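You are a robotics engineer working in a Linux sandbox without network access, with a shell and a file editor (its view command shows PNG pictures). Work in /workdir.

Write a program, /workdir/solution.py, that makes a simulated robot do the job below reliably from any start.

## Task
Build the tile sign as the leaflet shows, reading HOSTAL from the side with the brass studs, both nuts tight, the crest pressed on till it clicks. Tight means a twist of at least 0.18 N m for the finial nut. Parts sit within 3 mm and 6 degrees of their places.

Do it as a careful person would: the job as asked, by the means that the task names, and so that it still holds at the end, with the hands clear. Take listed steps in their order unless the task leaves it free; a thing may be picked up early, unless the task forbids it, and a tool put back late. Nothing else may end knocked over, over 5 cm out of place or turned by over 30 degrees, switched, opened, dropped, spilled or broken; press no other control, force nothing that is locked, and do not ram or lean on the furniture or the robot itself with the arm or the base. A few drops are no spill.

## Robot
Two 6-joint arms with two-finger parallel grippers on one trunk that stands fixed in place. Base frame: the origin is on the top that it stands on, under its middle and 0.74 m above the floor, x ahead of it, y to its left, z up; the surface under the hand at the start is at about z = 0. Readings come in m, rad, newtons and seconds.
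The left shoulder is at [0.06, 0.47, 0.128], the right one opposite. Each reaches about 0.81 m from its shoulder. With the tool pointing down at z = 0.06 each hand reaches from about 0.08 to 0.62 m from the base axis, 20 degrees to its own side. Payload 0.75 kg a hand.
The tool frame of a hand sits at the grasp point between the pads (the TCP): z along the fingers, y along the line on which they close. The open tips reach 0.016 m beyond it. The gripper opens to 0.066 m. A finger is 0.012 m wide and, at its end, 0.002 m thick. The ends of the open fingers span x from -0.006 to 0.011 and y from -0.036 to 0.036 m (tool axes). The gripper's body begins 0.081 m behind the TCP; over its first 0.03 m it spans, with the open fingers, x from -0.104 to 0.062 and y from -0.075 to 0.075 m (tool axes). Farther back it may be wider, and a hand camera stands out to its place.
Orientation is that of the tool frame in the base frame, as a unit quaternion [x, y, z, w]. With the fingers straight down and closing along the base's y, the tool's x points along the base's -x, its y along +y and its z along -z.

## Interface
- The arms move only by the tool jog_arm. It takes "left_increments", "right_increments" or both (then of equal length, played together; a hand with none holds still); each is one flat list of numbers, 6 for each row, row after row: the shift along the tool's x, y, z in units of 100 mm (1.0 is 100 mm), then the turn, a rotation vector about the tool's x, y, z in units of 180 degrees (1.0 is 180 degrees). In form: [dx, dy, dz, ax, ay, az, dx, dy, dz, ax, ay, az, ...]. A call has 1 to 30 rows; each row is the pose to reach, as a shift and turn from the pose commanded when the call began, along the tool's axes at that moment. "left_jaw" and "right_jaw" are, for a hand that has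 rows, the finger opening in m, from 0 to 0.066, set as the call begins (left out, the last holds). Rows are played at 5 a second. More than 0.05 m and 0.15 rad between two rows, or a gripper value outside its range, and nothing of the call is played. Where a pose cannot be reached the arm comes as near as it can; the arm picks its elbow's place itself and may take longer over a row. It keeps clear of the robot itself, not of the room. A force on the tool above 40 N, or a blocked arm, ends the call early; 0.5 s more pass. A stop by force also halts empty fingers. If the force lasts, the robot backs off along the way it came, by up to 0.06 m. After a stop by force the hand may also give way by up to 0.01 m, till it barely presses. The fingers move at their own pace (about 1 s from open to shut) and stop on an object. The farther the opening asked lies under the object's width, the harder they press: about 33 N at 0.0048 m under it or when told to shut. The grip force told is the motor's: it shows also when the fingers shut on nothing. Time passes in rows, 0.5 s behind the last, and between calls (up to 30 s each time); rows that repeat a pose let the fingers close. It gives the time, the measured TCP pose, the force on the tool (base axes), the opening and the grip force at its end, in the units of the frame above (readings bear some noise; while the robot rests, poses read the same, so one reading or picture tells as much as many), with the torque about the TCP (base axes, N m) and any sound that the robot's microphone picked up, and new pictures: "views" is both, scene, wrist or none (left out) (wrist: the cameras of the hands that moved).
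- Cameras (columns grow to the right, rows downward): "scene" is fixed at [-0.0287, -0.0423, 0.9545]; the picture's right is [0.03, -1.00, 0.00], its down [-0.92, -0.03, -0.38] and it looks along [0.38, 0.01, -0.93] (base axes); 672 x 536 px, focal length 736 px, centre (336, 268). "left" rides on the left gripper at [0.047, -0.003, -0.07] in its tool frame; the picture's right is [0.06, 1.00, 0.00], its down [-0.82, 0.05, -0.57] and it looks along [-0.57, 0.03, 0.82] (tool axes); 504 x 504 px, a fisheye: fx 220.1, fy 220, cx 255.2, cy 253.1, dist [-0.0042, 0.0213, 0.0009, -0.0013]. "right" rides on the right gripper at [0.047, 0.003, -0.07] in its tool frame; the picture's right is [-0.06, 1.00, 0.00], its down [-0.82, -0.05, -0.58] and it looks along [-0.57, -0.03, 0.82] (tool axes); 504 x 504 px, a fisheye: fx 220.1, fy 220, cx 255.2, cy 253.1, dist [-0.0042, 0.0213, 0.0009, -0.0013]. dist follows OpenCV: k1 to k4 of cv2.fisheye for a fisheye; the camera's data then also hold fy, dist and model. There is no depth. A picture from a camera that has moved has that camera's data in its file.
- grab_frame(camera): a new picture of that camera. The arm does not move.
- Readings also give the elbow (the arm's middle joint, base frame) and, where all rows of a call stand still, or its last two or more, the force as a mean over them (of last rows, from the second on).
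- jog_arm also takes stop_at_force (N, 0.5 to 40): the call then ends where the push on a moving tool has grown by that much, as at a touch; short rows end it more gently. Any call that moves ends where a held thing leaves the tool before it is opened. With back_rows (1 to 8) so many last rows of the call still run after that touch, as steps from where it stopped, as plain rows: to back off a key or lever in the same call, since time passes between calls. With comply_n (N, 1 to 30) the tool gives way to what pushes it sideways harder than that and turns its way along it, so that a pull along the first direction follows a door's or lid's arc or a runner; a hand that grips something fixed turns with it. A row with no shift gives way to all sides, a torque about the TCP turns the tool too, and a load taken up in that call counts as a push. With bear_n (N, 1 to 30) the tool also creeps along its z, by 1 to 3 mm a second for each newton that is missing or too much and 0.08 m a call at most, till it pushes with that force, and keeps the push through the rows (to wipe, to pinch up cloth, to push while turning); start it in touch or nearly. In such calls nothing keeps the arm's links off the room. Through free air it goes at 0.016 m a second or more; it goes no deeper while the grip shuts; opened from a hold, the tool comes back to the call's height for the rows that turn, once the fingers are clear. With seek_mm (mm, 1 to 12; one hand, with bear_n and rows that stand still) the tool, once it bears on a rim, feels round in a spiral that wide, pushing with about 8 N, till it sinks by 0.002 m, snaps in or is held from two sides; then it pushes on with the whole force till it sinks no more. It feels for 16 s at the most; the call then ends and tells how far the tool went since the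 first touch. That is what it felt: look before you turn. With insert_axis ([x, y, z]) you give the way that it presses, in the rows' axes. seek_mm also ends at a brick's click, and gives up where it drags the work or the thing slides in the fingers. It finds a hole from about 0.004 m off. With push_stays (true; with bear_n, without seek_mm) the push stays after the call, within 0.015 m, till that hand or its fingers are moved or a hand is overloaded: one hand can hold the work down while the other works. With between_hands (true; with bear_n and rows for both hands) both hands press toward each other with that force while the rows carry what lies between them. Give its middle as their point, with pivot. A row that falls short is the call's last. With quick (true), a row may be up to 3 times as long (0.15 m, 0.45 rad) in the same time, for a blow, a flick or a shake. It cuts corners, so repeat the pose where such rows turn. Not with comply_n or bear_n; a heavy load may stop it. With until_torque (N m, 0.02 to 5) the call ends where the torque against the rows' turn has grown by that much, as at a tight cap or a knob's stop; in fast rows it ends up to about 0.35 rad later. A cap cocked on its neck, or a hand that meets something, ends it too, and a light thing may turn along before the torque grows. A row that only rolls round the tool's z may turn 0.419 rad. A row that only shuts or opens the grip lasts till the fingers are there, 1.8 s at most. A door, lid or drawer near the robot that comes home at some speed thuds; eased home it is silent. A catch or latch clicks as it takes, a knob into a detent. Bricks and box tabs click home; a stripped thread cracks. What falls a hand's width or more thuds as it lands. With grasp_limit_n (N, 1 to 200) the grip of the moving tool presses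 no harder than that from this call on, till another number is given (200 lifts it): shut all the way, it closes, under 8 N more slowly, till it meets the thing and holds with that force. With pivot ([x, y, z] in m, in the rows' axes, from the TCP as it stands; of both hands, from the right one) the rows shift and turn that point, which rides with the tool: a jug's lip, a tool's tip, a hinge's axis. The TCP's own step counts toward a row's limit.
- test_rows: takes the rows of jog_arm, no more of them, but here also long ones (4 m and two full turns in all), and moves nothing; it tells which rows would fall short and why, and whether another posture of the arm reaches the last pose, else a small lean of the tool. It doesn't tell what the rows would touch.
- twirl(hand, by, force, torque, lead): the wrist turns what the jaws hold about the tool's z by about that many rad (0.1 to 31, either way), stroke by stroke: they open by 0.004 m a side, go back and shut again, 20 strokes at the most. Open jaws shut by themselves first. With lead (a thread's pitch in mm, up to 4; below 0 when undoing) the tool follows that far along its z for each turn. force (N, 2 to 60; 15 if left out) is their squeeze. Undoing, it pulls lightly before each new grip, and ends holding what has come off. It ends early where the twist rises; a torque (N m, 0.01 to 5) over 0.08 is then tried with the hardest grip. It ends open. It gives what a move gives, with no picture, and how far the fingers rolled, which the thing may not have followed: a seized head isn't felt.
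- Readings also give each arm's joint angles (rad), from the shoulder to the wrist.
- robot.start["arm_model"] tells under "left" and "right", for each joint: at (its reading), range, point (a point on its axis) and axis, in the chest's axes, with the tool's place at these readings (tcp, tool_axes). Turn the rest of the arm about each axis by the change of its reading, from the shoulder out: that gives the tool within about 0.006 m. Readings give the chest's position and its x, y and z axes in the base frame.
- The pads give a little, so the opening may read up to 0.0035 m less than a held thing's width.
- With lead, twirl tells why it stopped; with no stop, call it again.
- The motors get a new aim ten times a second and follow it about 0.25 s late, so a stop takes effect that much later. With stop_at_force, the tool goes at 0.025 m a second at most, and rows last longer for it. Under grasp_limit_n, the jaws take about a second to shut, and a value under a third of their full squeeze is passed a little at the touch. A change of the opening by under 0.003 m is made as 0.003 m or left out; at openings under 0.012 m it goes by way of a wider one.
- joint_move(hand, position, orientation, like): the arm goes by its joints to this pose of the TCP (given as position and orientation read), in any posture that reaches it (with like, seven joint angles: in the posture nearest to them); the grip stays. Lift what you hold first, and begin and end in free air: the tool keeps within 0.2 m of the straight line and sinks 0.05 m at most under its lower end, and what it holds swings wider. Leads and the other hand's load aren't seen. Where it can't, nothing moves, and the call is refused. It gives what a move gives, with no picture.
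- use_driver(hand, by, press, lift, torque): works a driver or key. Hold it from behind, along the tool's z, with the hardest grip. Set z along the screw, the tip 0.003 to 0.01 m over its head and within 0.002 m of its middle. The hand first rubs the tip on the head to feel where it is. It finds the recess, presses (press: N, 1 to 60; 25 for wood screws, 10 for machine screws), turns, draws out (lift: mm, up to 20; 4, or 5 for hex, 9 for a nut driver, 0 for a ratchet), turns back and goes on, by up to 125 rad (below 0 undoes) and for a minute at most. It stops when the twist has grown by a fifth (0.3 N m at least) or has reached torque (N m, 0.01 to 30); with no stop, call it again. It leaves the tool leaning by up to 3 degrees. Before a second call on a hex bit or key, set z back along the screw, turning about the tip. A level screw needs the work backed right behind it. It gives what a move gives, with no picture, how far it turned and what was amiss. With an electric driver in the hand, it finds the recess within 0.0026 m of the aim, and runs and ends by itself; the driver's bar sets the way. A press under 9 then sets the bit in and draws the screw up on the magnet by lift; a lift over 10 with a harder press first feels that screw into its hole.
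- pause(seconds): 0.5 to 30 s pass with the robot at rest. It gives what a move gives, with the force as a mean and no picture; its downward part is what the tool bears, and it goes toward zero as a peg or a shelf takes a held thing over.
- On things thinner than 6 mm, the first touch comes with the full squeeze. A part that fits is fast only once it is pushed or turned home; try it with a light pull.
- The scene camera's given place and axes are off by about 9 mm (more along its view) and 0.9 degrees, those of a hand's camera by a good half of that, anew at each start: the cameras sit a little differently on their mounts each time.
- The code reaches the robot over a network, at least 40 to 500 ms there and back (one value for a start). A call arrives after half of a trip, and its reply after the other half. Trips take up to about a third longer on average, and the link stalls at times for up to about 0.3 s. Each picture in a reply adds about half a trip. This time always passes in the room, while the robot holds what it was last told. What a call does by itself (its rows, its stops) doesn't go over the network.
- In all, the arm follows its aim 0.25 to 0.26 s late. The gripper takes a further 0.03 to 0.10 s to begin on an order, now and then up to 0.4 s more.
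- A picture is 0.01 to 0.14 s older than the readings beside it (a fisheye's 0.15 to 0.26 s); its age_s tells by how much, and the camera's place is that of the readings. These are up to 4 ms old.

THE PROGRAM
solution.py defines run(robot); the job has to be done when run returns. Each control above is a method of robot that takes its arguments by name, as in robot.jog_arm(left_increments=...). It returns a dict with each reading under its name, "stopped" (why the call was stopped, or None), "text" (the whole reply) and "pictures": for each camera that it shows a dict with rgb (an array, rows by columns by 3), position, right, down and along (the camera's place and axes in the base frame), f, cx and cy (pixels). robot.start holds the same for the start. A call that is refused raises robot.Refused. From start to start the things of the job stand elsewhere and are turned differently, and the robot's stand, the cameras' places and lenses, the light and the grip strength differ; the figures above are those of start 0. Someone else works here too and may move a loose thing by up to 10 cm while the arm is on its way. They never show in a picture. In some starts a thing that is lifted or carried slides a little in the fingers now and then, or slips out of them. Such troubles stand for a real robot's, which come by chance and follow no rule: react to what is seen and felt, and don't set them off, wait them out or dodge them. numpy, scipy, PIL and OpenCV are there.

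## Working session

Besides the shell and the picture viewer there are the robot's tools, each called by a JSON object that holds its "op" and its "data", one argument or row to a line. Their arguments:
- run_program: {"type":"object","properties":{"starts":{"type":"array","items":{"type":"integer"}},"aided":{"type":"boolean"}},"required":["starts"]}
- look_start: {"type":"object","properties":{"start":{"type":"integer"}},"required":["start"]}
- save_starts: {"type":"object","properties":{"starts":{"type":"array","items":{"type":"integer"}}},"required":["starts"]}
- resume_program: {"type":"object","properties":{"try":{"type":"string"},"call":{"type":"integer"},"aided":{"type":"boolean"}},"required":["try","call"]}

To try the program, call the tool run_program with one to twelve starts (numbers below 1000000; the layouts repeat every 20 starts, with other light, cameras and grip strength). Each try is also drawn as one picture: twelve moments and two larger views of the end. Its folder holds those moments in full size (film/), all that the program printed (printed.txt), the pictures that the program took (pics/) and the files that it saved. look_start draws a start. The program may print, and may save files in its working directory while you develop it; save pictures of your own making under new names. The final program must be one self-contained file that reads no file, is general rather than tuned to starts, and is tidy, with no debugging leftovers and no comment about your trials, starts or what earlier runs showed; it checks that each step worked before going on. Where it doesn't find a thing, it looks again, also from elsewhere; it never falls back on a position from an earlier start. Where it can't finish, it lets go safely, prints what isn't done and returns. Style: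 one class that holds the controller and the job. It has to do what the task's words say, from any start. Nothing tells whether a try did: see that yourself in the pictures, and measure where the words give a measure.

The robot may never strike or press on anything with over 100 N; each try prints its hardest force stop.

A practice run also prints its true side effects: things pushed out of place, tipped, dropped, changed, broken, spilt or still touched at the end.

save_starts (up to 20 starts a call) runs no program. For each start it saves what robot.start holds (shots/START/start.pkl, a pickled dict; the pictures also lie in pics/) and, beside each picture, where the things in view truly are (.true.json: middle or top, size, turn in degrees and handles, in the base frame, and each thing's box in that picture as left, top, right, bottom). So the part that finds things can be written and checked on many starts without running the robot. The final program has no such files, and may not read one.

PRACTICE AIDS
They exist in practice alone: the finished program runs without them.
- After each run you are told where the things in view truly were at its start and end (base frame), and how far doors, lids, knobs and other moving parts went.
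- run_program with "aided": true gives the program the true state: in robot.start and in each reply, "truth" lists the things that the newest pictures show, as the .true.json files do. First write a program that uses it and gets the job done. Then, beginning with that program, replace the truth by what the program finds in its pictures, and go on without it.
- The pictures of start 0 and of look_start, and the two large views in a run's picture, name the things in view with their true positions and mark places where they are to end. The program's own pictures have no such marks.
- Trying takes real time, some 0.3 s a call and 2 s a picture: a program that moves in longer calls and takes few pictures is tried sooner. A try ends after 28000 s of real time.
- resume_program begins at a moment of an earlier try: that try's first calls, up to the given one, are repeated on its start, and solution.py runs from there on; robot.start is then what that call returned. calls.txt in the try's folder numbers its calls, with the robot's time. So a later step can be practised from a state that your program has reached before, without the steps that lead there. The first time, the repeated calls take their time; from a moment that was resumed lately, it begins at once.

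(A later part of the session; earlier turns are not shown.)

```bash
cd /workdir && cat src/f_job.py
```

```text
    # ------------------------------------------------------------------------------- surveying

    def tour(self, attempt):
        """Takes fresh pictures of the table with the free hands, on later attempts from other places."""
        self.views = []
        for arm in self.arms:
            self.park(arm)
            self.look(arm)
        for arm in [arm for arm in self.arms if not arm.holding]:
            for x, y, z, tilt in TOUR:
                if not attempt:
                    self.hover(arm, x, y, z, tilt)
                elif not self.watch(arm, self.random.uniform((x - 0.08, y - 0.12, 0), (x + 0.15, y + 0.2, 0))
                                    * (1, arm.side, 0) + 0.03 * Z, nearest=0.24):
                    continue
                self.look(arm)
            self.park(arm)

    def find_board(self):
        for attempt in range(4):
            self.board.pose, self.views = None, []
            for arm in self.arms:
                self.hover(arm, 0.22 + 0.03 * attempt, 0.33 - 0.04 * attempt, 0.24, 0)
                self.look(arm)
            self.place_board()
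            supports = []
            for arm in self.arms:
                self.look(arm)
                supports.append(self.board.support)
            if min(supports) > 0.45:
                return
        raise RuntimeError('the board was not found')

    def survey(self, wanted):
        """Looks for things until the wanted ones are found; gives those missing.

        Loose things that the new pictures do not show in their believed places are looked for too.
        """
        for attempt in range(4):
            if all(thing.pose is not None for thing in wanted):
                break
            for thing in self.things:
                thing.credit = 0.0
            self.tour(attempt)
            for thing in self.things:
                if thing.credit < -15 and thing.parent is self.board:
                    self.forget(thing)
            for thing in self.things:
                if thing.pose is None:
                    self.find(thing, self.views)
        return [thing for thing in wanted if thing.pose is None]

    def look_closer(self, thing):
        """Checks from close by how a small or fallen thing lies, and finds it anew there if in doubt."""
        point = apply(self.frame(thing), thing.shape.centres[0])
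        arm = self.arms[int(point[1] < 0)]
        self.park(self.other(arm))
        self.views, supports = [], []
        for line in (X, Y, -Y):
            if self.watch(arm, point, nearest=0.17, lines=line[None]):
                self.look(arm)
                supports.append(thing.support)
        if supports and (thing.paint == 'brass' or np.median(supports) < 0.75) and not self.find(thing, self.views):
            self.lose(thing, f'the {thing.name} is not where it seemed to be')

    # ------------------------------------------------------------------------------- handling

    def settle(self, arm, tool, tolerance):
        """Goes to a pose and corrects until the fingertips are within a tolerance of their place."""
        for _ in range(5):
            self.reach(arm, tool)
            if np.linalg.norm(self.miss(arm, tool, 0.012 * Z)) < tolerance:
                break

    def take(self, arm, thing, grasp):
        """Closes a hand on a thing, wherever it stands or is held."""
        def backed(distance):
            return self.frame(thing) @ grasp.pose @ pose(-distance * Z)

        self.set_jaws(arm, grasp.width + 0.018)
        self.travel(arm, self.postures(arm, backed(0.055)))
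        for distance in (0.028, 0.006):
            view = self.look(arm)
            if thing.parent is self.board:
                self.track(thing, view)
                self.expect(thing, 0.4)
            if self.clearance(arm, self.postures(arm, backed(0)), None, self.obstacles(without=thing)) <= 0:
                raise RuntimeError(f'there is no room to take the {thing.name} this way')
            self.settle(arm, backed(distance), 3.5 * MM)
        self.settle(arm, backed(0), 1.5 * MM)
        self.grip(arm, thing, grasp)
        believed = inverse(self.frame(arm)) @ self.frame(thing)
        slide = difference(believed, inverse(grasp.pose)) * (1, 0, 1, 0, 1, 0)
        self.put(thing, arm, self.frame(arm) @ nudge(inverse(grasp.pose), slide), 1, 1)
        self.slacken(thing, 1.2)
        arm.holding, arm.grasp = thing, grasp

    def grip(self, arm, thing, grasp, newtons=200):
        """Shuts the fingers, and checks by their opening that the thing is between them."""
        self.set_jaws(arm, 0, newtons)
        if not -4.5 * MM < arm.opening - grasp.width < 2.5 * MM:
            if thing.parent is self.other(arm):
                raise RuntimeError(f'the {thing.name} could not be handed over')
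            self.lose(thing, f'the fingers missed the {thing.name}')

    def let_go(self, arm):
        """Opens a hand and draws it back along its fingers."""
        arm.holding = None
        self.set_jaws(arm, arm.opening + 0.018)
        self.reach(arm, self.frame(arm) @ pose(-0.055 * Z), 0.015, touching=True)

    def carry(self, arm, frame):
        """Takes the held thing to a pose in free air, and sees whether it has slid in the fingers."""
        self.travel(arm, self.postures(arm, frame @ inverse(arm.holding.pose)))
        self.look(arm)

    def observe(self, arm, points, tools=(), lines=None):
        """Has the other hand look at points of this hand's load, by default across the plane in which it may slide.

        It keeps out of this hand's way to some tool poses.
        """
        helper, tool = self.other(arm), self.frame(arm)
        way = np.vstack([apply(each, hand_shape(66).points) for each in (tool, *tools)])
        self.slacken(arm.holding, 2.3)
        for point in sorted(points, key=lambda point: -arm.side * point[1]):
            if self.watch(helper, point, way, lines=np.outer((1, -1), tool[:3, 1]) if lines is None else lines):
                self.look(helper)

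    def show_print(self, arm):
        """Holds a tile up with its face toward the other hand's camera, to see which way up it is."""
        tile, frames = arm.holding, self.stations(arm.holding)[1]
        tools = frames @ inverse(tile.pose)
        self.carry(arm, frames[np.argmin(
            strain(self.postures(arm, tools)) + 2 * tools[:, 2, 2] + 4 * frames[:, :3, 0] @ (0, -arm.side, 0.5))])
        self.observe(arm, apply(self.frame(tile), tile.shape.centres[:1]), lines=self.frame(tile)[None, :3, 0])
        upright = self.heed_print(tile, self.views[-1:]) if tile.support > 0.7 else 0
        tile.tumbled = abs(upright) < 0.5
        if upright < 0:
            arm.grasp = Record(width=arm.grasp.width, cost=0, final=False)

    def hand_over(self, giver, hold):
        """Passes a thing to the other hand, unless it turns out to have slid too far for that."""
        thing, corners = giver.holding, giver.holding.shape.corners
        self.carry(giver, hold.frame)
        self.observe(giver, apply(self.frame(thing), thing.shape.centres[:1]))
        if self.share(Record(pose=inverse(thing.pose), width=giver.grasp.width), hold.grasp):
            if np.abs(apply(self.frame(thing), corners) - apply(hold.frame, corners)).max() > 0.01:
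                self.carry(giver, hold.frame)
            self.take(hold.arm, thing, hold.grasp)
            self.let_go(giver)
            self.park(giver)

    def set_down(self, arm, frame):
        thing = arm.holding
        self.carry(arm, pose(LIFT * Z) @ frame)
        for height in (0.012, 0.004):
            self.settle(arm, pose(height * Z) @ frame @ inverse(thing.pose), 3 * MM)
        self.reach(arm, pose(-2 * MM * Z) @ frame @ inverse(thing.pose), 0.003, touching=True)
        self.put(thing, self.board, frame, 0, 0)
        thing.tumbled = False
        self.loosen(thing, 4)
        self.let_go(arm)
        self.look(arm)

    def fetch(self, thing):
        """Gets a part into a hand in a grasp that can fit it.

        Gives the arm, the chosen home, and whether the part is engaged there already.
        """
        for _ in range(12):
            if thing.parent is self.board and (thing.tumbled or thing.paint == 'brass'):
                self.look_closer(thing)
            first, second, *rest = self.plan(thing)
            arm = first.arm
            self.park(self.other(arm))
            if thing.parent is self.stand:
                self.take(arm, thing, first.grasp)
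                return arm, self.nearest_home(thing, self.frame(thing)), True
            if arm.holding is None:
                self.take(arm, thing, first.grasp)
                self.reach(arm, pose(self.lift_for(thing) * Z) @ self.frame(arm), touching=True)
            elif thing.tumbled and thing.name in WORD:
                self.show_print(arm)
            elif second.kind == 'air':
                self.hand_over(arm, rest[0])
            elif second.kind == 'board':
                self.set_down(arm, second.frame)
            else:
                return arm, inverse(self.frame(self.stand)) @ second.frame, False
        raise RuntimeError(f'the {thing.name} could not be brought into a fitting grasp')

    # -------------------------------------------------------------------------------- fitting

    def above(self, arm, home, height_mm):
        """The tool pose that holds the part at a height above its home; the crest's home shares the bar's play."""
        play = self.bar.pose[:2, 3] if arm.holding is self.crest else (0, 0)
        return self.frame(self.stand) @ pose((*play, height_mm * MM)) @ home @ inverse(arm.holding.pose)

    def bring(self, arm, home, height_mm, sights):
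        """Carries the part over its home, and has the other hand look at points of it, given in millimetres."""
        arm.holding.brought = True
        self.carry(arm, self.above(arm, home, height_mm) @ arm.holding.pose)
        self.expect(self.stand, 0.45)
        self.settle(arm, self.above(arm, home, height_mm - 4), 5 * MM)
        self.observe(arm, apply(self.frame(self.stand) @ home, np.array(sights) * MM),
                     [self.above(arm, home, height) for height in (0, height_mm / 2)])

    def look_both(self):
        for arm in self.arms:
            self.look(arm)
            self.expect(self.stand, 0.45)

    def enter(self, arm, home, keys, gate, depth, lean=0):
        """Lines up the part's key points over an opening, and eases them in by a depth; all is in millimetres.

        The opening takes hold of the part `gate` above its home; well inside, the part may lean along the
        stand on a side that guides it. A part that lags behind the hand's aim has met a rim, and is lifted
        and lined up again.
        """
        part = arm.holding

        def aim(height):
            shift = (aside + lean * (height < -12) * Y) * MM
            return self.above(arm, pose(shift) @ home, gate + height), apply(part.pose, np.array(keys) * MM)

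        def level():
            return self.miss(arm, *aim(0))[:, 2].max() / MM

        for attempt in range(7):
            aside = np.r_[self.random.normal(size=2), 0] * 0.28 * attempt
            self.settle(arm, aim(13)[0], 4 * MM)
            for approach in range(6):
                self.reach(arm, aim(9)[0])
                self.creep(arm, *aim(6))
                if not approach:
                    self.look_both()
                for height in (4, 2):
                    self.creep(arm, *aim(height))
                if np.abs(self.miss(arm, *aim(2))[:, :2]).max() < (0.8 + 0.15 * approach) * MM:
                    break
            for height in np.arange(-3, -depth - 9, -4):
                self.creep(arm, *aim(height), touching=True)
                if not -depth - 1.5 < level() < height + 6:
                    break
            self.unsettle(self.stand, (0.2, 0.2, 0), (0, 0, 0.05))
            self.slacken(part, 0.8)
            self.look_both()
            if level() < -depth:
                return
            self.reach(arm, pose((9 - level()) * MM * Z) @ self.frame(arm), touching=True)
        raise RuntimeError(f'the {part.name} would not go in')

    def leave(self, arm, home):
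        """Lets go of a part that has been brought home."""
        self.put(arm.holding, self.stand, self.frame(self.stand) @ home, (1, 1, 3), 1)
        arm.holding.fitted = True
        self.let_go(arm)

    def insert_tile(self, tile):
        arm, home, engaged = self.fetch(tile)
        if not engaged:
            self.bring(arm, home, 95, [(0, 0, 70)])
            end = (tile is self.tiles[0]) - (tile is self.tiles[-1])
            top = END_TOP if end else POST_TOP
            self.enter(arm, home, ((0, -25, 0), (0, 25, 0)), top - RAIL_TOP, top - POST_TOP + 9, lean=1.8 * end)
            for height in (32, 15):
                self.reach(arm, self.above(arm, home, height), 0.005, touching=True)
        self.reach(arm, self.above(arm, home, -1), 0.005, touching=True)
        self.leave(arm, home)

    def place_bar(self, bar):
        arm, home, engaged = self.fetch(bar)
        if not engaged:
            holes = np.array([(0, -STUD_OUT, 0), (0, STUD_OUT, 0)])
            self.bring(arm, home, 38, holes + 20 * Z)
            self.enter(arm, home, holes, STUD_TOP - END_TOP, 4.5)
        self.reach(arm, self.above(arm, home, -2), 0.003, touching=True)
        self.leave(arm, home)

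    def assign_studs(self, nut, other):
        """Gives each nut the stud that lies more on its side."""
        seats = sorted(pose(np.array([(0, end * STUD_OUT, END_TOP + BAR_THICK) for end in (-1, 1)]) * MM),
                       key=lambda seat: (self.frame(self.stand) @ seat)[1, 3],
                       reverse=self.frame(nut)[1, 3] > self.frame(self.stand if other.pose is None else other)[1, 3])
        nut.homes, other.homes = (seat @ turn(Z, np.arange(12) * 30 * DEG) for seat in seats)

    def screw_nut(self, nut):
        """Sets a nut on its stud, runs it down with a light grip, and tightens it with a firm one."""
        if nut.homes is None:
            self.assign_studs(nut, self.nuts[nut is self.nuts[0]])
        arm, home, engaged = self.fetch(nut)
        if not engaged:
            self.bring(arm, home, 35, [(0, 0, 15)])
            self.enter(arm, home, ((0, 0, 0),), STUD_TOP - END_TOP - BAR_THICK, 2.5)
            self.reach(arm, self.above(arm, home, 1), 0.003, touching=True)
            if self.miss(arm, self.above(arm, home, 0), np.zeros(3))[2] < 4 * MM:
                self.lose(self.stand, f'the {nut.name} sank beside its stud')
            self.park(self.other(arm))
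        seat = self.frame(self.stand) @ nut.homes[0]
        self.put(nut, self.stand, seat @ pose((inverse(seat) @ self.frame(nut))[2, 3] * Z), 0.3, 0.3)
        arm.holding, snug, enough = None, False, TIGHT
        for _ in range(18):
            if snug:
                twist = self.tighten(arm)
                if twist > enough:
                    nut.fitted = True
                    return self.let_go(arm)
                snug, enough = twist > 0.15, max(enough - 0.03, 0.26)
            else:
                snug = self.roll(arm, STROKE, until_torque=0.12)['stopped'] is not None
            self.regrip(arm, nut, snug)
        raise RuntimeError(f'the {nut.name} did not come tight')

    def regrip(self, arm, nut, firmly):
        """Opens, rises clear of the bar, turns back, and grips anew: lightly on the axis, or firmly mid-pad."""
        def tool(aside):
            axis = self.frame(nut) @ arm.grasp.pose
            return tool_pose(axis[:3, 3], axis[:3, 2], self.frame(arm)[:3, 1]) @ pose(-aside * X)

        self.set_jaws(arm, arm.grasp.width + 0.016)
        if np.linalg.norm(self.miss(arm, tool(0), 0.012 * Z)[:2]) > 0.016:
            raise RuntimeError(f'the fingers slid off the {nut.name}')
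        self.settle(arm, pose(3 * MM * Z) @ tool(0), 3.5 * MM)
        self.roll(arm, -STROKE)
        self.unsettle(nut, (0, 0, 1.2), 0)
        self.look(arm)
        self.settle(arm, tool(2.5 * MM * firmly), (1.2 if firmly else 2.5) * MM)
        self.grip(arm, nut, arm.grasp, 200 if firmly else 18)

    def tighten(self, arm):
        """Turns on in small steps, until the twist is ample or the fingers wander; gives the twist reached.

        The twist rises and falls as the fingers ride over the nut's facets, so its peak is what counts.
        """
        start, twists = self.frame(arm), [0, 0]
        while len(twists) < 20 and sorted(twists)[-2] <= TIGHT and (
                np.linalg.norm(self.miss(arm, start, 0.012 * Z)[:2]) < 4.5 * MM):
            twists.append(self.roll(arm, arm.aim[5] + 0.04)[arm.name + '_wrist_torque'][2])
        return sorted(twists)[-2]

    def press_crest(self, crest):
        arm, home, engaged = self.fetch(crest)
        keys = np.array(((0, -10, -STEM_END), (0, 10, -STEM_END)))
        if not engaged:
            self.bring(arm, home, 35, [(0, 0, -25)])
            self.enter(arm, home, keys, TENON_TOP - BAR_THICK, 3.2)
        self.sounds = []
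        for height in (2, 0):
            self.creep(arm, self.above(arm, home, height), apply(crest.pose, keys * MM), touching=True)
        rest, point = arm.aim, self.frame(crest)[:3, 3]
        levers = np.array([np.cross(point - frame[:3, 3], -Z) @ frame[:3, :3] @ axis
                           for (axis, _), frame in zip(CHAIN, links(arm.shoulder, arm.joints + arm.offset))])
        for newtons in range(8, 40, 5):
            stopped = self.jog(arm, np.array([rest + newtons * levers / STIFFNESS] * 3))['stopped']
            clicked = any(word in sound for sound in self.sounds for word in ('snap', 'click'))
            if clicked or stopped:
                break
        self.jog(arm, np.linspace(arm.aim, arm.joints - arm.droop, 5)[1:])
        if not clicked:
            raise RuntimeError('the crest did not click')
        self.leave(arm, home)

    def inspect(self, part):
        """Checks in pictures that a fitted part sits in its place."""
        point = apply(self.frame(part), part.shape.corners.max(0) * (0, 0, 0.8))
        for attempt in range(4):
            arm = self.arms[attempt % 2]
            if attempt < 2 or self.watch(arm, point):
                self.look(arm)
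                error = min(np.abs(apply(part.pose, part.shape.corners) - apply(home, part.shape.corners))[:, 2].max()
                            for home in part.homes)
                if part.samples >= 25 and part.support > 0.5:
                    part.fitted = error < 3 * MM
                    if part.fitted:
                        return
        self.lose(part, f'the {part.name} does not sit in its place')

    # -------------------------------------------------------------------------------- the job

    def withdraw(self):
        """After a mishap, gets the hands out of whatever they are near, free hands first."""
        for arm in sorted(self.arms, key=lambda arm: arm.holding is not None):
            with contextlib.suppress(RuntimeError):
                self.synchronise(arm)
                if arm.holding and arm.holding.parent is arm:
                    self.set_jaws(arm, 0)
                    if self.frame(arm.holding)[2, 3] < 0.15:
                        self.reach(arm, pose(arm.holding.rise * Z) @ self.frame(arm), touching=True)
                elif arm.holding or self.frame(arm)[2, 3] < 0.16 or (
                        self.clearance(arm, arm.joints, arm.opening, self.obstacles(arm)) < 0.02):
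                    self.let_go(arm)
        for arm in self.arms:
            if not arm.holding:
                self.set_jaws(arm, 0.066)
        for thing in self.known():
            if thing.parent is self.board:
                self.loosen(thing, 2)

    def install(self, part, fit):
        """Fits a part and checks it; after a mishap, finds it again and tries anew."""
        self.stand.doubted = 0
        for attempt in range(9):
            try:
                if attempt:
                    self.withdraw()
                missing = self.survey([self.stand, part])
                if missing:
                    raise RuntimeError(f'the {missing[0].name} was not found')
                part.fitted = part.fitted and part.parent is self.stand
                if not part.fitted:
                    fit(part)
                return self.inspect(part)
            except (RuntimeError, self.robot.Refused) as mishap:
                print(f'{part.name}: {mishap}')
        raise RuntimeError(f'the {part.name} could not be fitted')

    def put_away(self, arm):
        """Lays what a hand still holds on a free place of the board."""
        thing = arm.holding
        frames = self.resting(thing, self.free_spots(thing, 70) @ pose(rotation=self.frame(thing)[:3, :3]))
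        obstacles = self.obstacles(arm)
        for frame in sorted(frames, key=lambda frame: strain(self.postures(arm, frame @ inverse(thing.pose)))):
            if self.hindrance(arm, frame @ inverse(thing.pose), arm.grasp.width, LIFT, obstacles) < 5:
                return self.set_down(arm, frame)

    def build(self):
        """Does the leaflet's steps in their order, and leaves the hands clear."""
        try:
            self.find_board()
            self.survey(self.things)
            for tile in self.tiles:
                self.install(tile, self.insert_tile)
            self.install(self.bar, self.place_bar)
            for nut in self.nuts:
                self.install(nut, self.screw_nut)
            self.install(self.crest, self.press_crest)
            print('The sign is built.')
        except (RuntimeError, self.robot.Refused) as mishap:
            left = [part.name for part in (*self.tiles, self.bar, *self.nuts, self.crest) if not part.fitted]
            print(f'Stopped, as {mishap}. Not fitted: {", ".join(left)}.')
            with contextlib.suppress(RuntimeError, self.robot.Refused):
                self.withdraw()
        for arm in self.arms:
            with contextlib.suppress(RuntimeError, self.robot.Refused):
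                if arm.holding:
                    self.put_away(arm)
                self.park(arm)


def run(robot):
    SignBuilder(robot).build()
```

```bash
cd /workdir && cat src/e_move.py
```

```text
    # --------------------------------------------------------------------------------- moving

    def jog(self, arm, rows, **options):
        """Plays commanded postures in one call."""
        tools = links(arm.shoulder, np.vstack([arm.aim, rows]))[-1]
        steps = difference(inverse(tools[0]) @ tools[1:], pose()) / np.repeat((0.1, np.pi), 3)
        options[arm.name + '_increments'] = steps.ravel().tolist()
        reply = self.take_readings(self.robot.jog_arm(**options))
        arm.aim = rows[-1]
        if reply['stopped']:
            self.lose_aim(arm)
        if arm.holding and arm.opening < arm.grasp.width - 4.5 * MM:
            thing, arm.holding = arm.holding, None
            if thing.parent is arm:
                self.lose(thing, f'the {thing.name} slipped out of the fingers')
        return reply

    @staticmethod
    def lose_aim(arm):
        """After a move that ended by itself, the command can only be guessed from the readings."""
        arm.aim, arm.heading, arm.synced = arm.joints - arm.droop, np.zeros(6), False

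    def synchronise(self, arm):
        """Makes the robot's commanded pose known again, by an absolute move on the spot, where that is allowed."""
        self.lose_aim(arm)
        tool = links(arm.shoulder, arm.aim)[-1]
        with contextlib.suppress(self.robot.Refused):
            self.take_readings(self.robot.joint_move(
                hand=arm.name, position=tool[:3, 3].tolist(), like=np.insert(arm.signs * arm.aim, 2, 0).tolist(),
                orientation=Rotation.from_matrix(tool[:3, :3]).as_quat().tolist()))
            arm.synced = True

    def follow(self, arm, path, pace, touching=False):
        """Follows closely spaced postures, commanding each joint ahead by its friction and droop.

        The droop is learned anew from where the arm comes to rest, unless it may touch something.
        """
        commands, anchor = [arm.aim], path[0]
        for joints in path:
            moved = np.abs(joints - anchor) > 0.001
            arm.heading = np.where(moved, np.sign(joints - anchor), arm.heading)
            anchor = np.where(moved, joints, anchor)
            commands.append(joints - arm.droop + FRICTION * arm.heading)
        rows = np.vstack([evenly(arm.shoulder, np.array(commands), pace)[1:], commands[-1]])
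        for first in range(0, len(rows), 22):
            reply = self.jog(arm, rows[first:first + 22])
            if reply['stopped']:
                raise RuntimeError(f'the {arm.name} arm was stopped: {reply["stopped"]}')
        if not touching and np.linalg.norm(reply[arm.name + '_wrist_force']) < 11:
            droop = arm.joints - arm.aim + FRICTION * arm.heading
            if np.abs(droop).max() > 0.12:
                self.lose_aim(arm)
                raise RuntimeError(f'the {arm.name} arm fell short of its aim')
            arm.droop = droop
        return reply

    def postures(self, arm, tools):
        """The joint readings at which the tool truly stands at poses."""
        return joints_for(arm.shoulder, tools) - arm.offset

    def reach(self, arm, tool, pace=0.008, touching=False):
        """Moves the tool in a straight line."""
        start = self.frame(arm)
        path = self.postures(arm, nudge(start, np.linspace(0, 1, 25)[:, None] * difference(tool, start)))
        if np.abs(np.diff(path, axis=0)).max() > 0.1 or (np.abs(path - path.clip(LOWEST, HIGHEST)) > 0.12).any():
            raise RuntimeError(f'a pose is out of the {arm.name} arm\'s reach')
        return self.follow(arm, path, pace, touching)

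    def miss(self, arm, tool, points):
        """How far points that ride with the hand are from where a tool pose would put them."""
        return apply(self.frame(arm), points) - apply(tool, points)

    def creep(self, arm, tool, points, touching=False):
        """Sinks to a tool pose's height, taking up only a part of the points' other misses.

        Whole corrections would reverse the stiff joints and overshoot.
        """
        here, miss = self.frame(arm), self.miss(arm, tool, points)
        spokes = apply(here, points) - apply(here, points.mean(0))
        twist = np.cross(spokes, miss).sum(0) / ((spokes ** 2).sum() + 0.04 ** 2)
        sink = miss[:, 2].mean() if touching else miss[:, 2].min()
        return self.reach(arm, nudge(here, -np.r_[0.6 * miss[:, :2].mean(0), sink, 0.6 * twist]), 0.003, touching)

    def roll(self, arm, angle, **options):
        """Turns the last joint alone, to an angle."""
        count = int(abs(angle - arm.aim[5]) / 0.4) + 1
        return self.jog(arm, np.linspace(arm.aim, np.r_[arm.aim[:5], angle], count + 1)[1:], **options)

    def set_jaws(self, arm, opening, newtons=200):
        jaw = {arm.name + '_jaw': float(np.clip(opening, 0, 0.066))}
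        return self.jog(arm, np.array([arm.aim] * 2), grasp_limit_n=newtons, **jaw)

    def obstacles(self, arm=None, without=None):
        """Points on all that stands about and, for a given arm, on the other arm and its load."""
        parts = [(thing.shape, self.frame(thing)) for thing in self.known()
                 if thing is not without and (arm is None or thing is not arm.holding)]
        parts += [(self.robot_body, pose())] + (self.arm_parts(self.other(arm)) if arm else [])
        return np.vstack([apply(frame, body.points) for body, frame in parts])

    def clearance(self, arm, joints, opening, obstacles, load=None):
        """The least gap between an arm in a posture, with its load, and obstacles or the floor."""
        frames = links(arm.shoulder, joints + arm.offset)
        parts = [(hand_shape(opening and round(opening / MM)), frames[-1]), (LIMB, frames[3])]
        parts += [(load.shape, frames[-1] @ load.pose)] if load else []
        corners = np.vstack([apply(frame, body.corners) for body, frame in parts])
        return min((corners[:, 2] - self.floor(corners)).min(), *[gap(*part, obstacles) for part in parts])

    def travel(self, arm, goal):
        """Moves through free air to a posture, over or round what is in the way."""
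        if not arm.synced:
            self.synchronise(arm)
        room = functools.partial(self.clearance, arm, opening=arm.opening, obstacles=self.obstacles(arm),
                                 load=arm.holding)
        ends = np.array([arm.joints, goal])
        tight = np.array([min(room(joints), 0.016) for joints in ends]) - 3 * MM
        lifts = np.array([(0, -1, 0, 0, np.cos(joints[3]), 0) for joints in ends])
        for attempt in range(120):
            height, stray = (0.12 * attempt, 0) if attempt < 5 else (self.random.uniform(0, 0.6), 0.1 + attempt / 250)
            vias = np.clip(ends + height * lifts + stray * self.random.normal(size=(2, 6)), LOWEST, HIGHEST)
            stops = [ends[0], *vias, ends[1]]
            path = np.vstack([np.linspace(start, end, 40) for start, end in zip(stops, stops[1:])])
            checked = evenly(arm.shoulder, path, 0.02)
            way = np.linspace((0, 1), (1, 0), len(checked)) * 0.02 * (len(checked) - 1)
            needed = np.minimum((tight + 0.2 * way).min(1), 0.025)
            if all(room(checked[k]) >= needed[k] for k in self.random.permutation(len(checked))):
                return self.follow(arm, path, 0.02 if arm.holding else 0.035)
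        raise RuntimeError(f'there is no free way for the {arm.name} arm')

    def hover(self, arm, x, y, z, tilt):
        """Takes the hand to a place on its own side, pointing down or tilted forward by some degrees."""
        goal = self.postures(arm, pose((x, arm.side * y, z)) @ turn(Y, np.pi - tilt * DEG))
        if np.abs(goal - arm.joints).max() > 0.08:
            self.travel(arm, goal)

    def park(self, arm):
        self.hover(arm, 0.22, 0.36, 0.25, 0)

    def watch(self, arm, point, keep_clear=np.zeros((0, 3)), nearest=0.15, lines=np.zeros((1, 3))):
        """Takes a hand to where its camera has a close and open view of a point, rather along one of some lines."""
        count = 2000
        toward = unit(self.random.normal(size=(count, 3)) * (1, 1, 0.4) - 0.9 * Z)
        ranges = self.random.triangular(nearest, nearest, 0.45, count)
        eyes = point - ranges[:, None] * toward
        tools = tool_pose(eyes, toward, self.random.normal(size=(count, 3))) @ pose(-arm.camera.pose[:3, 3])
        joints = self.postures(arm, tools)
        costs = strain(joints) + 12 * ranges + 0.1 * np.abs(joints - arm.joints).sum(1)
        costs += 4 * (toward[:, 2] + 0.6) ** 2 - 3 * np.minimum((toward @ lines.T).max(1), 0.6)
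        obstacles = np.vstack([self.obstacles(arm), keep_clear])
        scene = [(thing.shape, self.frame(thing)) for thing in self.known()] + self.arm_parts(self.other(arm))
        for k in np.argsort(costs)[:np.isfinite(costs).sum()]:
            sights = unit(point + 0.012 * np.r_[np.eye(3), -np.eye(3)] - eyes[k])
            if (cast(scene, eyes[k], sights)[0] > ranges[k] - 0.045).all() and (
                    self.clearance(arm, joints[k], arm.opening, obstacles) > 0.04):
                self.travel(arm, joints[k])
                return True
        return False

    # ------------------------------------------------------------------------------- planning

    def hindrance(self, arm, tool, width, rise, obstacles):
        """How cramped a hand is that comes to a grasp and goes straight up by `rise`; infinite if it cannot."""
        tools = np.r_[tool @ pose(np.outer((0, -0.02, -0.055), Z)), pose(np.outer((0, 0.5, 1), rise * Z)) @ tool]
        joints, openings = self.postures(arm, tools), np.repeat((min(width + 0.018, 0.066), width), 3)
        room = np.minimum(joints - LOWEST, HIGHEST - joints).min()
        if room < -0.04 or np.ptp(joints, axis=0).max() > 1 or not all(
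                self.clearance(arm, each, opening, obstacles) > 0 for each, opening in zip(joints, openings)):
            return np.inf
        body = min(self.clearance(arm, each, None, obstacles) for each in joints)
        return 5 * max(1 - room / 0.2, 0) ** 2 + 7 * max(1 - body / 0.013, 0) ** 2

    @staticmethod
    def share(giving, taking):
        """Whether two hands can hold a thing by these grasps without coming near each other."""
        for spare in ((0, 18), (0, 0), (18, 0)):
            first, second = (hand_shape(min(round(grasp.width / MM) + extra, 66))
                             for grasp, extra in zip((giving, taking), spare))
            points = apply(inverse(giving.pose) @ taking.pose, second.points)
            body = second.points[:, 2] < -0.06
            if gap(first, pose(), points[~body]) < 3.5 * MM or gap(first, pose(), points[body]) < 0.025:
                return False
        return True

    def lift_for(self, thing):
        """How far a thing is to be lifted from where it is: out of the stand, if it has got in there."""
        centre = apply(self.frame(thing), thing.shape.centres[:1])
        return thing.rise if gap(self.stand.shape, self.frame(self.stand), centre) < 0.03 else LIFT

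    def free_spots(self, thing, count):
        """Poses, turned at random, of places on the board with room for a thing."""
        obstacles = self.obstacles(without=thing)
        spots = apply(self.board.pose, self.random.uniform((-0.13, -0.36, 0), (0.12, 0.36, 0), (400, 3)))
        room = np.array([np.linalg.norm(obstacles[:, :2] - spot[:2], axis=1).min() for spot in spots])
        chosen = np.argsort(-np.minimum(room, 0.07), kind='stable')[:count]
        return pose(spots[chosen]) @ turn(Z, self.random.uniform(-np.pi, np.pi, count))

    def stations(self, thing):
        """Poses at which a thing may change grasp: lying on the board, and held in the air."""
        lying = [self.resting(thing, self.free_spots(thing, 70) @ seat) for seat in thing.seats]
        spots = self.random.uniform((0.22, -0.1, 0.22), (0.34, 0.1, 0.32), (600, 3))
        held = pose(spots) @ turn(self.random.normal(size=spots.shape) * 1.3)
        return np.reshape(lying, (-1, 4, 4)), held[apply(held, thing.shape.corners)[..., 2].min(1) > 0.16]

    def plan(self, thing):
        """The cheapest chain of holds that takes a thing to one of its homes.

        A hold is an arm, a grasp and the thing's pose. Holds come in pairs: where a grasp
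        is taken and where it is given up. They are checked only when the search gets to them.
        """
        obstacles, goals = self.obstacles(without=thing), self.frame(self.stand) @ thing.homes
        holder = next((arm for arm in self.arms if arm.holding is thing), None)
        grasps = list(thing.grasps)
        if holder:
            grasps.append(Record(**{**vars(holder.grasp), 'pose': inverse(thing.pose)}))
        lying, held = self.stations(thing)
        frames = np.r_[[self.frame(thing)], goals, lying, held]
        kinds = np.repeat(['start', 'goal', 'board', 'air'], (1, len(goals), len(lying), len(held)))
        poses = np.array([grasp.pose for grasp in grasps])
        tools = frames[:, None] @ poses
        awkward = np.array([grasp.cost for grasp in grasps]) / 2 + (kinds != 'air')[:, None] * (
            (1 + tools[..., 2, 2]) + 0.3 * np.maximum(tools[..., 2, 0], 0))
        lowest = (tools[..., 2, :3] @ hand_shape(None).corners.T).min(-1) + tools[..., 2, 3]
        awkward[lowest < np.where(kinds == 'air', 0.16, 0)[:, None]] = np.inf
        awkward[tools[..., 2, 3] - 0.2 * tools[..., 2, 2] < 0.11] = np.inf
        awkward[np.ix_(kinds == 'goal', [not grasp.final for grasp in grasps])] = np.inf
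        costs = [strain(self.postures(arm, tools)) + awkward for arm in self.arms]
        facing = poses[:, :3, 2] @ poses[:, :3, 2].T
        crowding = np.where(facing < 0.1, 4 + 3 * (1 + facing) ** 2, np.inf)
        rises = dict(start=self.lift_for(thing), goal=thing.rise, board=LIFT, air=0)

        @functools.lru_cache(maxsize=None)
        def cramped(side, grasp, station):
            return self.hindrance(self.arms[side], tools[station, grasp], grasps[grasp].width,
                                  rises[kinds[station]], obstacles)

        endings = {}
        for side, grasp in np.ndindex(2, len(grasps)):
            options = sorted((costs[side][k, grasp], k) for k in np.flatnonzero(kinds == 'goal'))
            endings[side, grasp] = min(((cost + cramped(side, grasp, k), k) for cost, k in options[:2]
                                        if cost < np.inf), default=(np.inf, 0))
        queue, visited = [], set()

        def consider(cost, holds, checked=False):
            if cost < np.inf:
                rest = 0 if kinds[holds[-1][2]] == 'goal' else min(endings[holds[-1][:2]][0], 5)
                heapq.heappush(queue, (cost + rest, cost, holds, checked))

        for side, grasp in [(self.arms.index(holder), len(grasps) - 1)] if holder else endings:
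            consider(0 if holder else costs[side][0, grasp], [(side, grasp, 0)], holder is not None)
        while queue:
            _, cost, holds, checked = heapq.heappop(queue)
            side, grasp, station = holds[-1]
            if kinds[station] == 'goal':
                return [Record(arm=self.arms[side], grasp=grasps[grasp], frame=frames[station], kind=kinds[station])
                        for side, grasp, station in holds]
            if (side, grasp) in visited:
                continue
            if not checked:
                if kinds[station] != 'air' or self.share(grasps[holds[-2][1]], grasps[grasp]):
                    consider(cost + sum(cramped(*hold) for hold in holds[-2:]), holds, True)
                continue
            visited.add((side, grasp))
            ending, goal = endings[side, grasp]
            consider(cost + ending, holds + [(side, grasp, goal)])
            for taker in (0, 1):
                changing = np.select([kinds[:, None] == 'board', (kinds[:, None] == 'air') & (taker != side)],
                                     [3, crowding[grasp]], np.inf)
                totals = costs[side][:, grasp, None] + costs[taker] + changing
                for taken in np.flatnonzero(totals.min(0)[:len(thing.grasps)] < np.inf):
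                    for station in np.argsort(totals[:, taken])[:4]:
                        change = [(side, grasp, station), (taker, taken, station)]
                        consider(cost + totals[station, taken], holds + change)
        if not holder:
            self.forget(thing)
        raise RuntimeError(f'no chain of grasps takes the {thing.name} to its place')
```

```bash
cd /workdir && sed -n 1,330p src/d_see.py
```

```text
class SignBuilder:
    """The controller and the job.

    A step that goes wrong raises RuntimeError; the part is then looked for and tried anew.
    """

    def __init__(self, robot):
        self.robot = robot
        self.random = np.random.default_rng(0)
        self.doubt = np.zeros((0, 0))   # covariance of all that the filter estimates
        self.arms = [self.new_arm(name) for name in ('left', 'right')]
        self.robot_body = robot_shape([arm.shoulder for arm in self.arms])
        self.spare_slots = self.new_slots([0] * 7)
        self.views = []
        self.sounds = []
        self.things = []
        either_way = turn(Z, np.array([0, np.pi]))
        self.board = self.new_thing('board', board_shape(), 'board')
        self.leaflet = self.new_thing('leaflet', leaflet_shape(), 'paper')
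        self.stand = self.new_thing('stand', stand_shape(), 'sheen')
        self.bar = self.new_thing('bar', bar_shape(), 'sheen', grasps=bar_grasps(), falls=tipped(Y, 180),
                                  homes=pose(END_TOP * MM * Z) @ either_way)
        self.tiles = [self.new_thing(letter, tile_shape(letter), letter, grasps=tile_grasps(), rise=0.09,
                                     rests=tipped(Y, 90, -90), falls=tipped(X, 0, 90, -90),
                                     homes=pose(np.array([[0, (2.5 - slot) * PITCH, RAIL_TOP]]) * MM))
                      for slot, letter in enumerate(WORD)]
        self.crest = self.new_thing('crest', crest_shape(), 'cobalt', grasps=crest_grasps(),
                                    rests=tipped(Y, 97, 82), falls=tipped(Y, 0), seats=tipped(Y, 97),
                                    homes=pose((END_TOP + BAR_THICK + STEM_END) * MM * Z) @ either_way)
        self.nuts = [self.new_thing(name, nut_shape(), 'brass', grasps=nut_grasps(),
                                    rests=tipped(Y, 0, 116), seats=tipped(Y, 0, 35, 116))
                     for name in ('first nut', 'second nut')]
        self.take_readings(robot.start)
        for arm in self.arms:
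            self.seat_camera(arm, robot.start['pictures'][arm.name]['rgb'])

    # ------------------------------------------------------------------------ what is believed

    def new_slots(self, spread):
        """Makes room in the filter for quantities with this uncertainty."""
        known = len(self.doubt)
        self.doubt = np.pad(self.doubt, (0, len(spread)))
        self.doubt[known:, known:] = np.diag(np.square(spread))
        return np.arange(known, len(self.doubt))

    def new_arm(self, name):
        start = self.robot.start
        model, picture = start['arm_model'][name], start['pictures'][name]
        mirror = model['axis'][0][2]
        arm = Record(name=name, parent=None, side=-mirror, signs=np.array([mirror, 1, 1, mirror, 1, mirror]),
                     shoulder=np.add(start['chest position'], model['point'][1]),
                     slots=self.new_slots([0.03] * 6), offset=np.zeros(6), joints=None, opening=0,
                     aim=None, width=0, droop=np.zeros(6), heading=np.zeros(6), synced=False, holding=None)
        tool = read_pose(start, name)
        axes = Rotation.from_matrix(np.column_stack([picture[key] for key in ('right', 'down', 'along')]))
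        lens = Record(focus=np.array([picture['f'], picture['fy']]), terms=picture['dist'],
                      centre=np.array([picture['cx'], picture['cy']]) - 0.5)
        arm.camera = Record(parent=arm, pose=inverse(tool) @ pose(picture['position'], axes.as_matrix()),
                            slots=self.new_slots([2.5 * MM] * 3 + [0.5 * DEG] * 3 + [0.3]),
                            lens=lens, gain=np.ones(3), bloom=0.4)
        return arm

    def new_thing(self, name, body, paint, **traits):
        """A thing to keep track of.

        It is found in one of its rests or, once it has tumbled, its falls, and may be set down
        in its seats. Its homes are its right poses on the stand, entered from `rise` above.
        """
        thing = Record(name=name, shape=body, paint=paint, rests=tipped(Y, 0), falls=tipped(Y), seats=tipped(Y),
                       grasps=(), homes=None, rise=LIFT, parent=None, pose=None, slots=self.new_slots([0] * 6),
                       samples=0, support=0.0, credit=0.0, doubted=0, tumbled=False, brought=False, fitted=False)
        vars(thing).update(traits)
        self.things.append(thing)
        return thing

    def known(self):
        return [thing for thing in self.things
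                if thing.pose is not None and (thing.parent is not self.stand or self.stand.pose is not None)]

    def frame(self, item):
        """The believed pose, in the base frame, of a tool, a camera or a thing."""
        if item is None:
            return pose()
        if hasattr(item, 'shoulder'):
            return links(item.shoulder, item.joints + item.offset)[-1]
        return self.frame(item.parent) @ item.pose

    def sensitivity(self, item):
        """The twist, about the base's origin, that each filter slot gives an item."""
        if item is None:
            return np.zeros((6, len(self.doubt)))
        twists = self.sensitivity(item.parent)
        if hasattr(item, 'shoulder'):
            for slot, (axis, _), frame in zip(item.slots, CHAIN, links(item.shoulder, item.joints + item.offset)):
                spin = frame[:3, :3] @ axis
                twists[:, slot] = np.r_[np.cross(frame[:3, 3], spin), spin]
        else:
            axes = self.frame(item.parent)[:3, :3]
            twists[:3, item.slots[:6]] = np.hstack([axes, np.cross(self.frame(item)[:3, 3], axes.T).T])
            twists[3:, item.slots[3:6]] = axes
        return twists

    def put(self, thing, parent, frame, shift_mm, turn_deg):
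        """Believes from now on that the thing rides on the parent, at about this base-frame pose."""
        thing.parent, thing.pose = parent, inverse(self.frame(parent)) @ frame
        self.doubt[thing.slots] = self.doubt[:, thing.slots] = 0
        self.unsettle(thing, shift_mm, turn_deg)

    def unsettle(self, thing, shift_mm, turn_deg):
        """Allows for a small move of the thing, along and about its parent's axes."""
        spread = np.r_[np.ones(3) * shift_mm * MM, np.ones(3) * turn_deg * DEG]
        self.doubt[thing.slots, thing.slots] += spread ** 2

    def loosen(self, thing, shift_mm):
        """Allows for a resting thing's slide by that much, and for a matching turn."""
        size = np.linalg.norm(np.ptp(thing.shape.corners, axis=0)) / 3
        rock = 0.02 if thing is self.stand else 1 if thing.tumbled else 0.3
        self.unsettle(thing, shift_mm * np.array([1, 1, rock]), shift_mm * MM / size / DEG * np.array([rock, rock, 1]))

    def slacken(self, thing, shift_mm):
        """Allows for a held thing's slide between the pads; the round crest may also roll between them."""
        across = 0.1 + 0.1 * shift_mm
        self.unsettle(thing, (shift_mm, across, shift_mm), (across, 1.5 * shift_mm, across))
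        roll = thing.pose[:3, 0] * 2 * DEG * shift_mm * (thing is self.crest)
        self.doubt[np.ix_(thing.slots[3:], thing.slots[3:])] += np.outer(roll, roll)

    @staticmethod
    def forget(thing):
        """Gives up a thing's place; a part may now lie any way up."""
        thing.pose, thing.tumbled = None, bool(thing.grasps)

    def lose(self, thing, reason):
        """Gives up a thing's place, and with it the step at hand."""
        self.forget(thing)
        raise RuntimeError(reason)

    def take_readings(self, reply):
        for arm in self.arms:
            joints = joints_for(arm.shoulder, read_pose(reply, arm.name))
            if arm.joints is not None:
                travel = np.abs(joints - arm.joints).sum()
                self.doubt[arm.slots, arm.slots] += 0.003 ** 2 * travel + min(travel, 0.0007) ** 2
            arm.joints, arm.opening = joints, reply[arm.name + '_opening']
        self.sounds.append(reply.get('heard') or '')
        return reply

    def other(self, arm):
        return self.arms[arm is self.arms[0]]

    def floor(self, points):
        """The height of the board or the table under points."""
        if self.board.pose is None:
            return np.zeros(points.shape[:-1])
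        local = apply(inverse(self.board.pose), points)
        on_board = (np.abs(local[..., :2]) < self.board.shape.corners[:, :2].max(0)).all(-1)
        return (points - local)[..., 2] + BOARD_TOP * on_board

    def arm_parts(self, arm):
        """The hand, forearm and upper arm as (shape, pose) pairs."""
        frames = links(arm.shoulder, arm.joints + arm.offset)
        return [(hand_shape(round(arm.opening / MM)), frames[-1]), (LIMB, frames[3]), (LIMB, frames[2])]

    def scene(self, view, without=None):
        """All that a view may show, as (shape, pose) pairs."""
        return [(thing.shape, self.frame(thing)) for thing in self.known() if thing is not without] + view.robot

    # --------------------------------------------------------------------------------- seeing

    def seat_camera(self, arm, image):
        """Shifts a camera's believed place to where the open fingers' outline best parts dark from light."""
        camera, edges = arm.camera, self.finger_edges(arm)
        light = cv2.GaussianBlur(np.log(image.sum(2, dtype=np.float32) + 30), (0, 0), 1.5)
        points, best = apply(inverse(self.frame(camera)), edges.points), np.zeros(3)
        for spread, count in ((6, 5000), (1.5, 500)):
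            shifts = best + self.random.normal(size=(count, 3)) * spread * MM * (1, 1, 1.6)
            pixels = project(camera.lens, points - shifts[:, None])
            inner, outer = (sample(light, pixels + side * edges.normals) for side in (-3, 3))
            best = shifts[np.tanh(2 * (outer - inner)).sum(1).argmax()]
        camera.pose = camera.pose @ pose(best)

    def look(self, arm):
        """Takes a picture with a hand's camera and corrects all beliefs by it."""
        picture, camera = self.robot.grab_frame(camera=arm.name)['pictures'][arm.name], arm.camera
        view = Record(arm=arm, camera=camera, image=picture['rgb'].astype(np.float32))
        if arm.holding is None and arm.opening > 0.05:
            view.free = np.ones(view.image.shape[:2], np.float32)
            self.refine(view, lambda: self.finger_edges(arm))
        view.robot = [(self.robot_body, pose())] + self.arm_parts(arm)[:1] + self.arm_parts(self.other(arm))
        _, paint, colour = self.render(view)
        view.free = self.open_area(view, paint)
        board = (paint == PAINT['board']) & (view.free[1::3, 1::3] > 0)
        if board.sum() > 300:
            camera.gain = np.median(colour[board] / (view.image[1::3, 1::3][board] + 1), axis=0)
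        view.image *= camera.gain.astype(np.float32)
        anchor = None
        if self.board.pose is not None:
            for thing in self.known():
                self.unsettle(thing, 0.05, 0.02)
            self.judge(self.refine(view, lambda: self.thing_edges(view, self.known())))
            anchor = self.board
        view.camera = Record(parent=anchor, pose=inverse(self.frame(anchor)) @ self.frame(camera),
                             slots=self.spare_slots, lens=camera.lens, bloom=camera.bloom)
        self.views = self.views[-11:] + [view]
        for thing in self.known():
            if thing is self.stand or hasattr(thing.parent, 'shoulder'):
                self.track(thing, view)
        return view

    def colours_at(self, thing, points_mm, view):
        """The colours that a view shows at points of a thing, and which of the points are in sight."""
        camera = self.frame(view.camera)
        lines = apply(self.frame(thing), points_mm * MM) - camera[:3, 3]
        pixels = project(view.camera.lens, lines @ camera[:3, :3])
        unhidden = cast(self.scene(view), camera[:3, 3], unit(lines))[0] > np.linalg.norm(lines, axis=1) - 5 * MM
        return sample(view.image, pixels), unhidden & (sample(view.free, pixels) > 0.99)

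    def heed_studs(self, views):
        """Turns the belief about the stand round if the brass studs show on its back; tells whether that is clear.

        Each place in sight where a stud could be has a vote.
        """
        spots = np.array([(x + dx, y + dy, 8.5) for x in (-BRASS_OUT, BRASS_OUT) for y in BRASS_ROW
                          for dx, dy in itertools.product((-1.5, 0, 1.5), repeat=2)])
        votes = 0
        for view in views:
            colours, shown = self.colours_at(self.stand, spots, view)
            brassy = tint(colours)[:, :2].sum(1).reshape(2, 3, -1).max(2)
            front, back = (np.clip((brassy - 0.09) / 0.04, -1, 1) * shown.reshape(2, 3, -1).all(2)).sum(1)
            votes += front - back
        if votes < 0:
            self.put(self.stand, self.board, self.frame(self.stand) @ turn(Z, np.pi), 0, 0)
        return abs(votes) > 4

    def read_print(self, tile, view):
        """How much better a tile's print matches as believed than upside down; zero if it does not show."""
        rows, columns = np.mgrid[11:65, 11:40].reshape(2, -1)
        found, shown = self.colours_at(tile, np.column_stack([np.full(len(rows), -4), 25 - columns, rows]), view)
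        line = (inverse(self.frame(tile)) @ self.frame(view.camera))[:3, 3] - 38 * MM * Z
        if shown.mean() < 0.5 or -line[0] < 1.3 * line @ line:
            return 0
        face = tile_print(tile.name)
        colours = np.log(np.add(20, [found, face[rows, columns], face[75 - rows, 50 - columns]]))
        seen, *prints = (colours[:, shown] - colours[:, shown].mean(1, keepdims=True)).reshape(3, -1)
        (upright, flipped), *_ = np.linalg.lstsq(np.transpose(prints), seen, rcond=None)
        if upright + flipped < 0.3 or np.corrcoef(seen, np.dot((upright, flipped), prints))[0, 1] < 0.65:
            return 0
        return 1.5 * np.clip((upright - flipped) / (upright + flipped), -1, 1)

    def heed_print(self, tile, views):
        """Adds up what views show of a tile's print; if that is below zero, turns the belief upside down."""
        upright = sum(self.read_print(tile, view) for view in views)
        if upright < 0:
            self.put(tile, tile.parent, self.frame(tile) @ pose(75 * MM * Z) @ turn(X, np.pi), 1, 1)
        return upright

    def track(self, thing, view):
        """Fits a thing more widely where its edges no longer show as expected: it may have slid.

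        The stand's dark edges show poorly and are easily taken for shadows, so it is slower to follow.
        """
        clear_view = thing.parent is self.other(view.arm)
        samples, support = (100, 0.5) if thing is self.stand else (25, 0.9 if clear_view else 0.7)
        for spread in (3, 6, 12):
            if thing.samples < samples or thing.support > support:
                break
            wanted, doubt = max(thing.support + min(0.15, 0.4 * (1 - thing.support)), 0.6), self.doubt.copy()
            beliefs = [(item, dict(vars(item))) for item in (*self.things, *self.arms, *(a.camera for a in self.arms))]
            (self.loosen if thing.parent is self.board else self.slacken)(thing, spread)
            self.judge(self.fit_alone(thing, view))
            if thing.support < wanted or thing.samples < samples:
                self.doubt = doubt
                for item, belief in beliefs:
                    vars(item).update(belief)

    def expect(self, thing, share):
        """Gives up a thing's place if less than a share of its edges showed in the last picture.

        Glare may hide edges too, so less is asked of a thing that has been looked for anew.
        """
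        if thing.samples >= 25 and thing.support < share / (1 + thing.doubted):
            thing.doubted += 1
            self.lose(thing, f'the {thing.name} is not where it was seen')

    def render(self, view, without=None):
        """What every third pixel should show: depth, paint and colour."""
        rows, columns = np.indices(view.image.shape[:2])[:, 1::3, 1::3]
        lines = sight_lines(view.camera.lens, np.column_stack([columns.ravel(), rows.ravel()]))
        eye = self.frame(view.camera)
        layers = cast(self.scene(view, without), eye[:3, 3], lines @ eye[:3, :3].T)
        return [layer.reshape(rows.shape + layer.shape[1:]) for layer in layers]

    @staticmethod
    def open_area(view, paint):
        """The pixels within the lens's circle that do not show the robot."""
        height, width = view.image.shape[:2]
        free = cv2.erode((paint != PAINT['unknown']).astype(np.float32), np.ones((3, 3)))
        rows, columns = np.indices((height, width))
        return cv2.resize(free, (width, height), interpolation=cv2.INTER_NEAREST) * (
            np.hypot(rows - height / 2, columns - width / 2) < 0.484 * width)

    def in_picture(self, camera, points, tangents):
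        """Pixels of edge points, and the edges' normals there."""
        to_camera = inverse(self.frame(camera))
        pixels = project(camera.lens, apply(to_camera, points))
        along = unit(project(camera.lens, apply(to_camera, points + 1e-4 * tangents)) - pixels)
        return pixels, along[:, ::-1] * (-1, 1)

    def finger_edges(self, arm):
        """The open fingers' outline, which tells how the camera sits on the hand."""
        points, tangents = [], []
        for side, (start, end, shares) in itertools.product((-1, 1), FINGER_OUTLINE):
            start, end = (np.array([start, end]) * MM + Y * arm.opening / 2) * (1, side, 1)
            points.append(start + shares[:, None] * (end - start))
            tangents.append(np.tile(side * unit(end - start), (len(shares), 1)))
        tool = self.frame(arm)
        points = apply(tool, np.vstack(points))
        pixels, normals = self.in_picture(arm.camera, points, np.vstack(tangents) @ tool[:3, :3].T)
        return Record(owners=[arm], owner=np.zeros(len(points), int), points=points, pixels=pixels,
                      normals=normals, steps=np.tile((70.0, 60, 50), (len(points), 1)), hues=np.zeros(3), glow=0)

    def thing_edges(self, view, things):
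        """Samples of the things' edges that should show, each with its expected step in colour."""
        camera, scene = self.frame(view.camera), self.scene(view)
        eye = camera[:3, 3]
        edges = np.vstack([thing.shape.edges @ frame[:3, :3].T + np.outer((1, 0, 0, 0), frame[:3, 3])
                           for thing, frame in zip(things, map(self.frame, things))])
        owner = np.repeat(np.arange(len(things)), [len(thing.shape.edges) for thing in things])
        facing = np.einsum('nkc,nc->nk', edges[:, 2:], eye - edges[:, 0]) > 0
        sharp = (edges[:, 2] * edges[:, 3]).sum(1) < 0.6
        kept = np.flatnonzero((facing[:, 0] != facing[:, 1]) | (facing[:, 0] & sharp))
```

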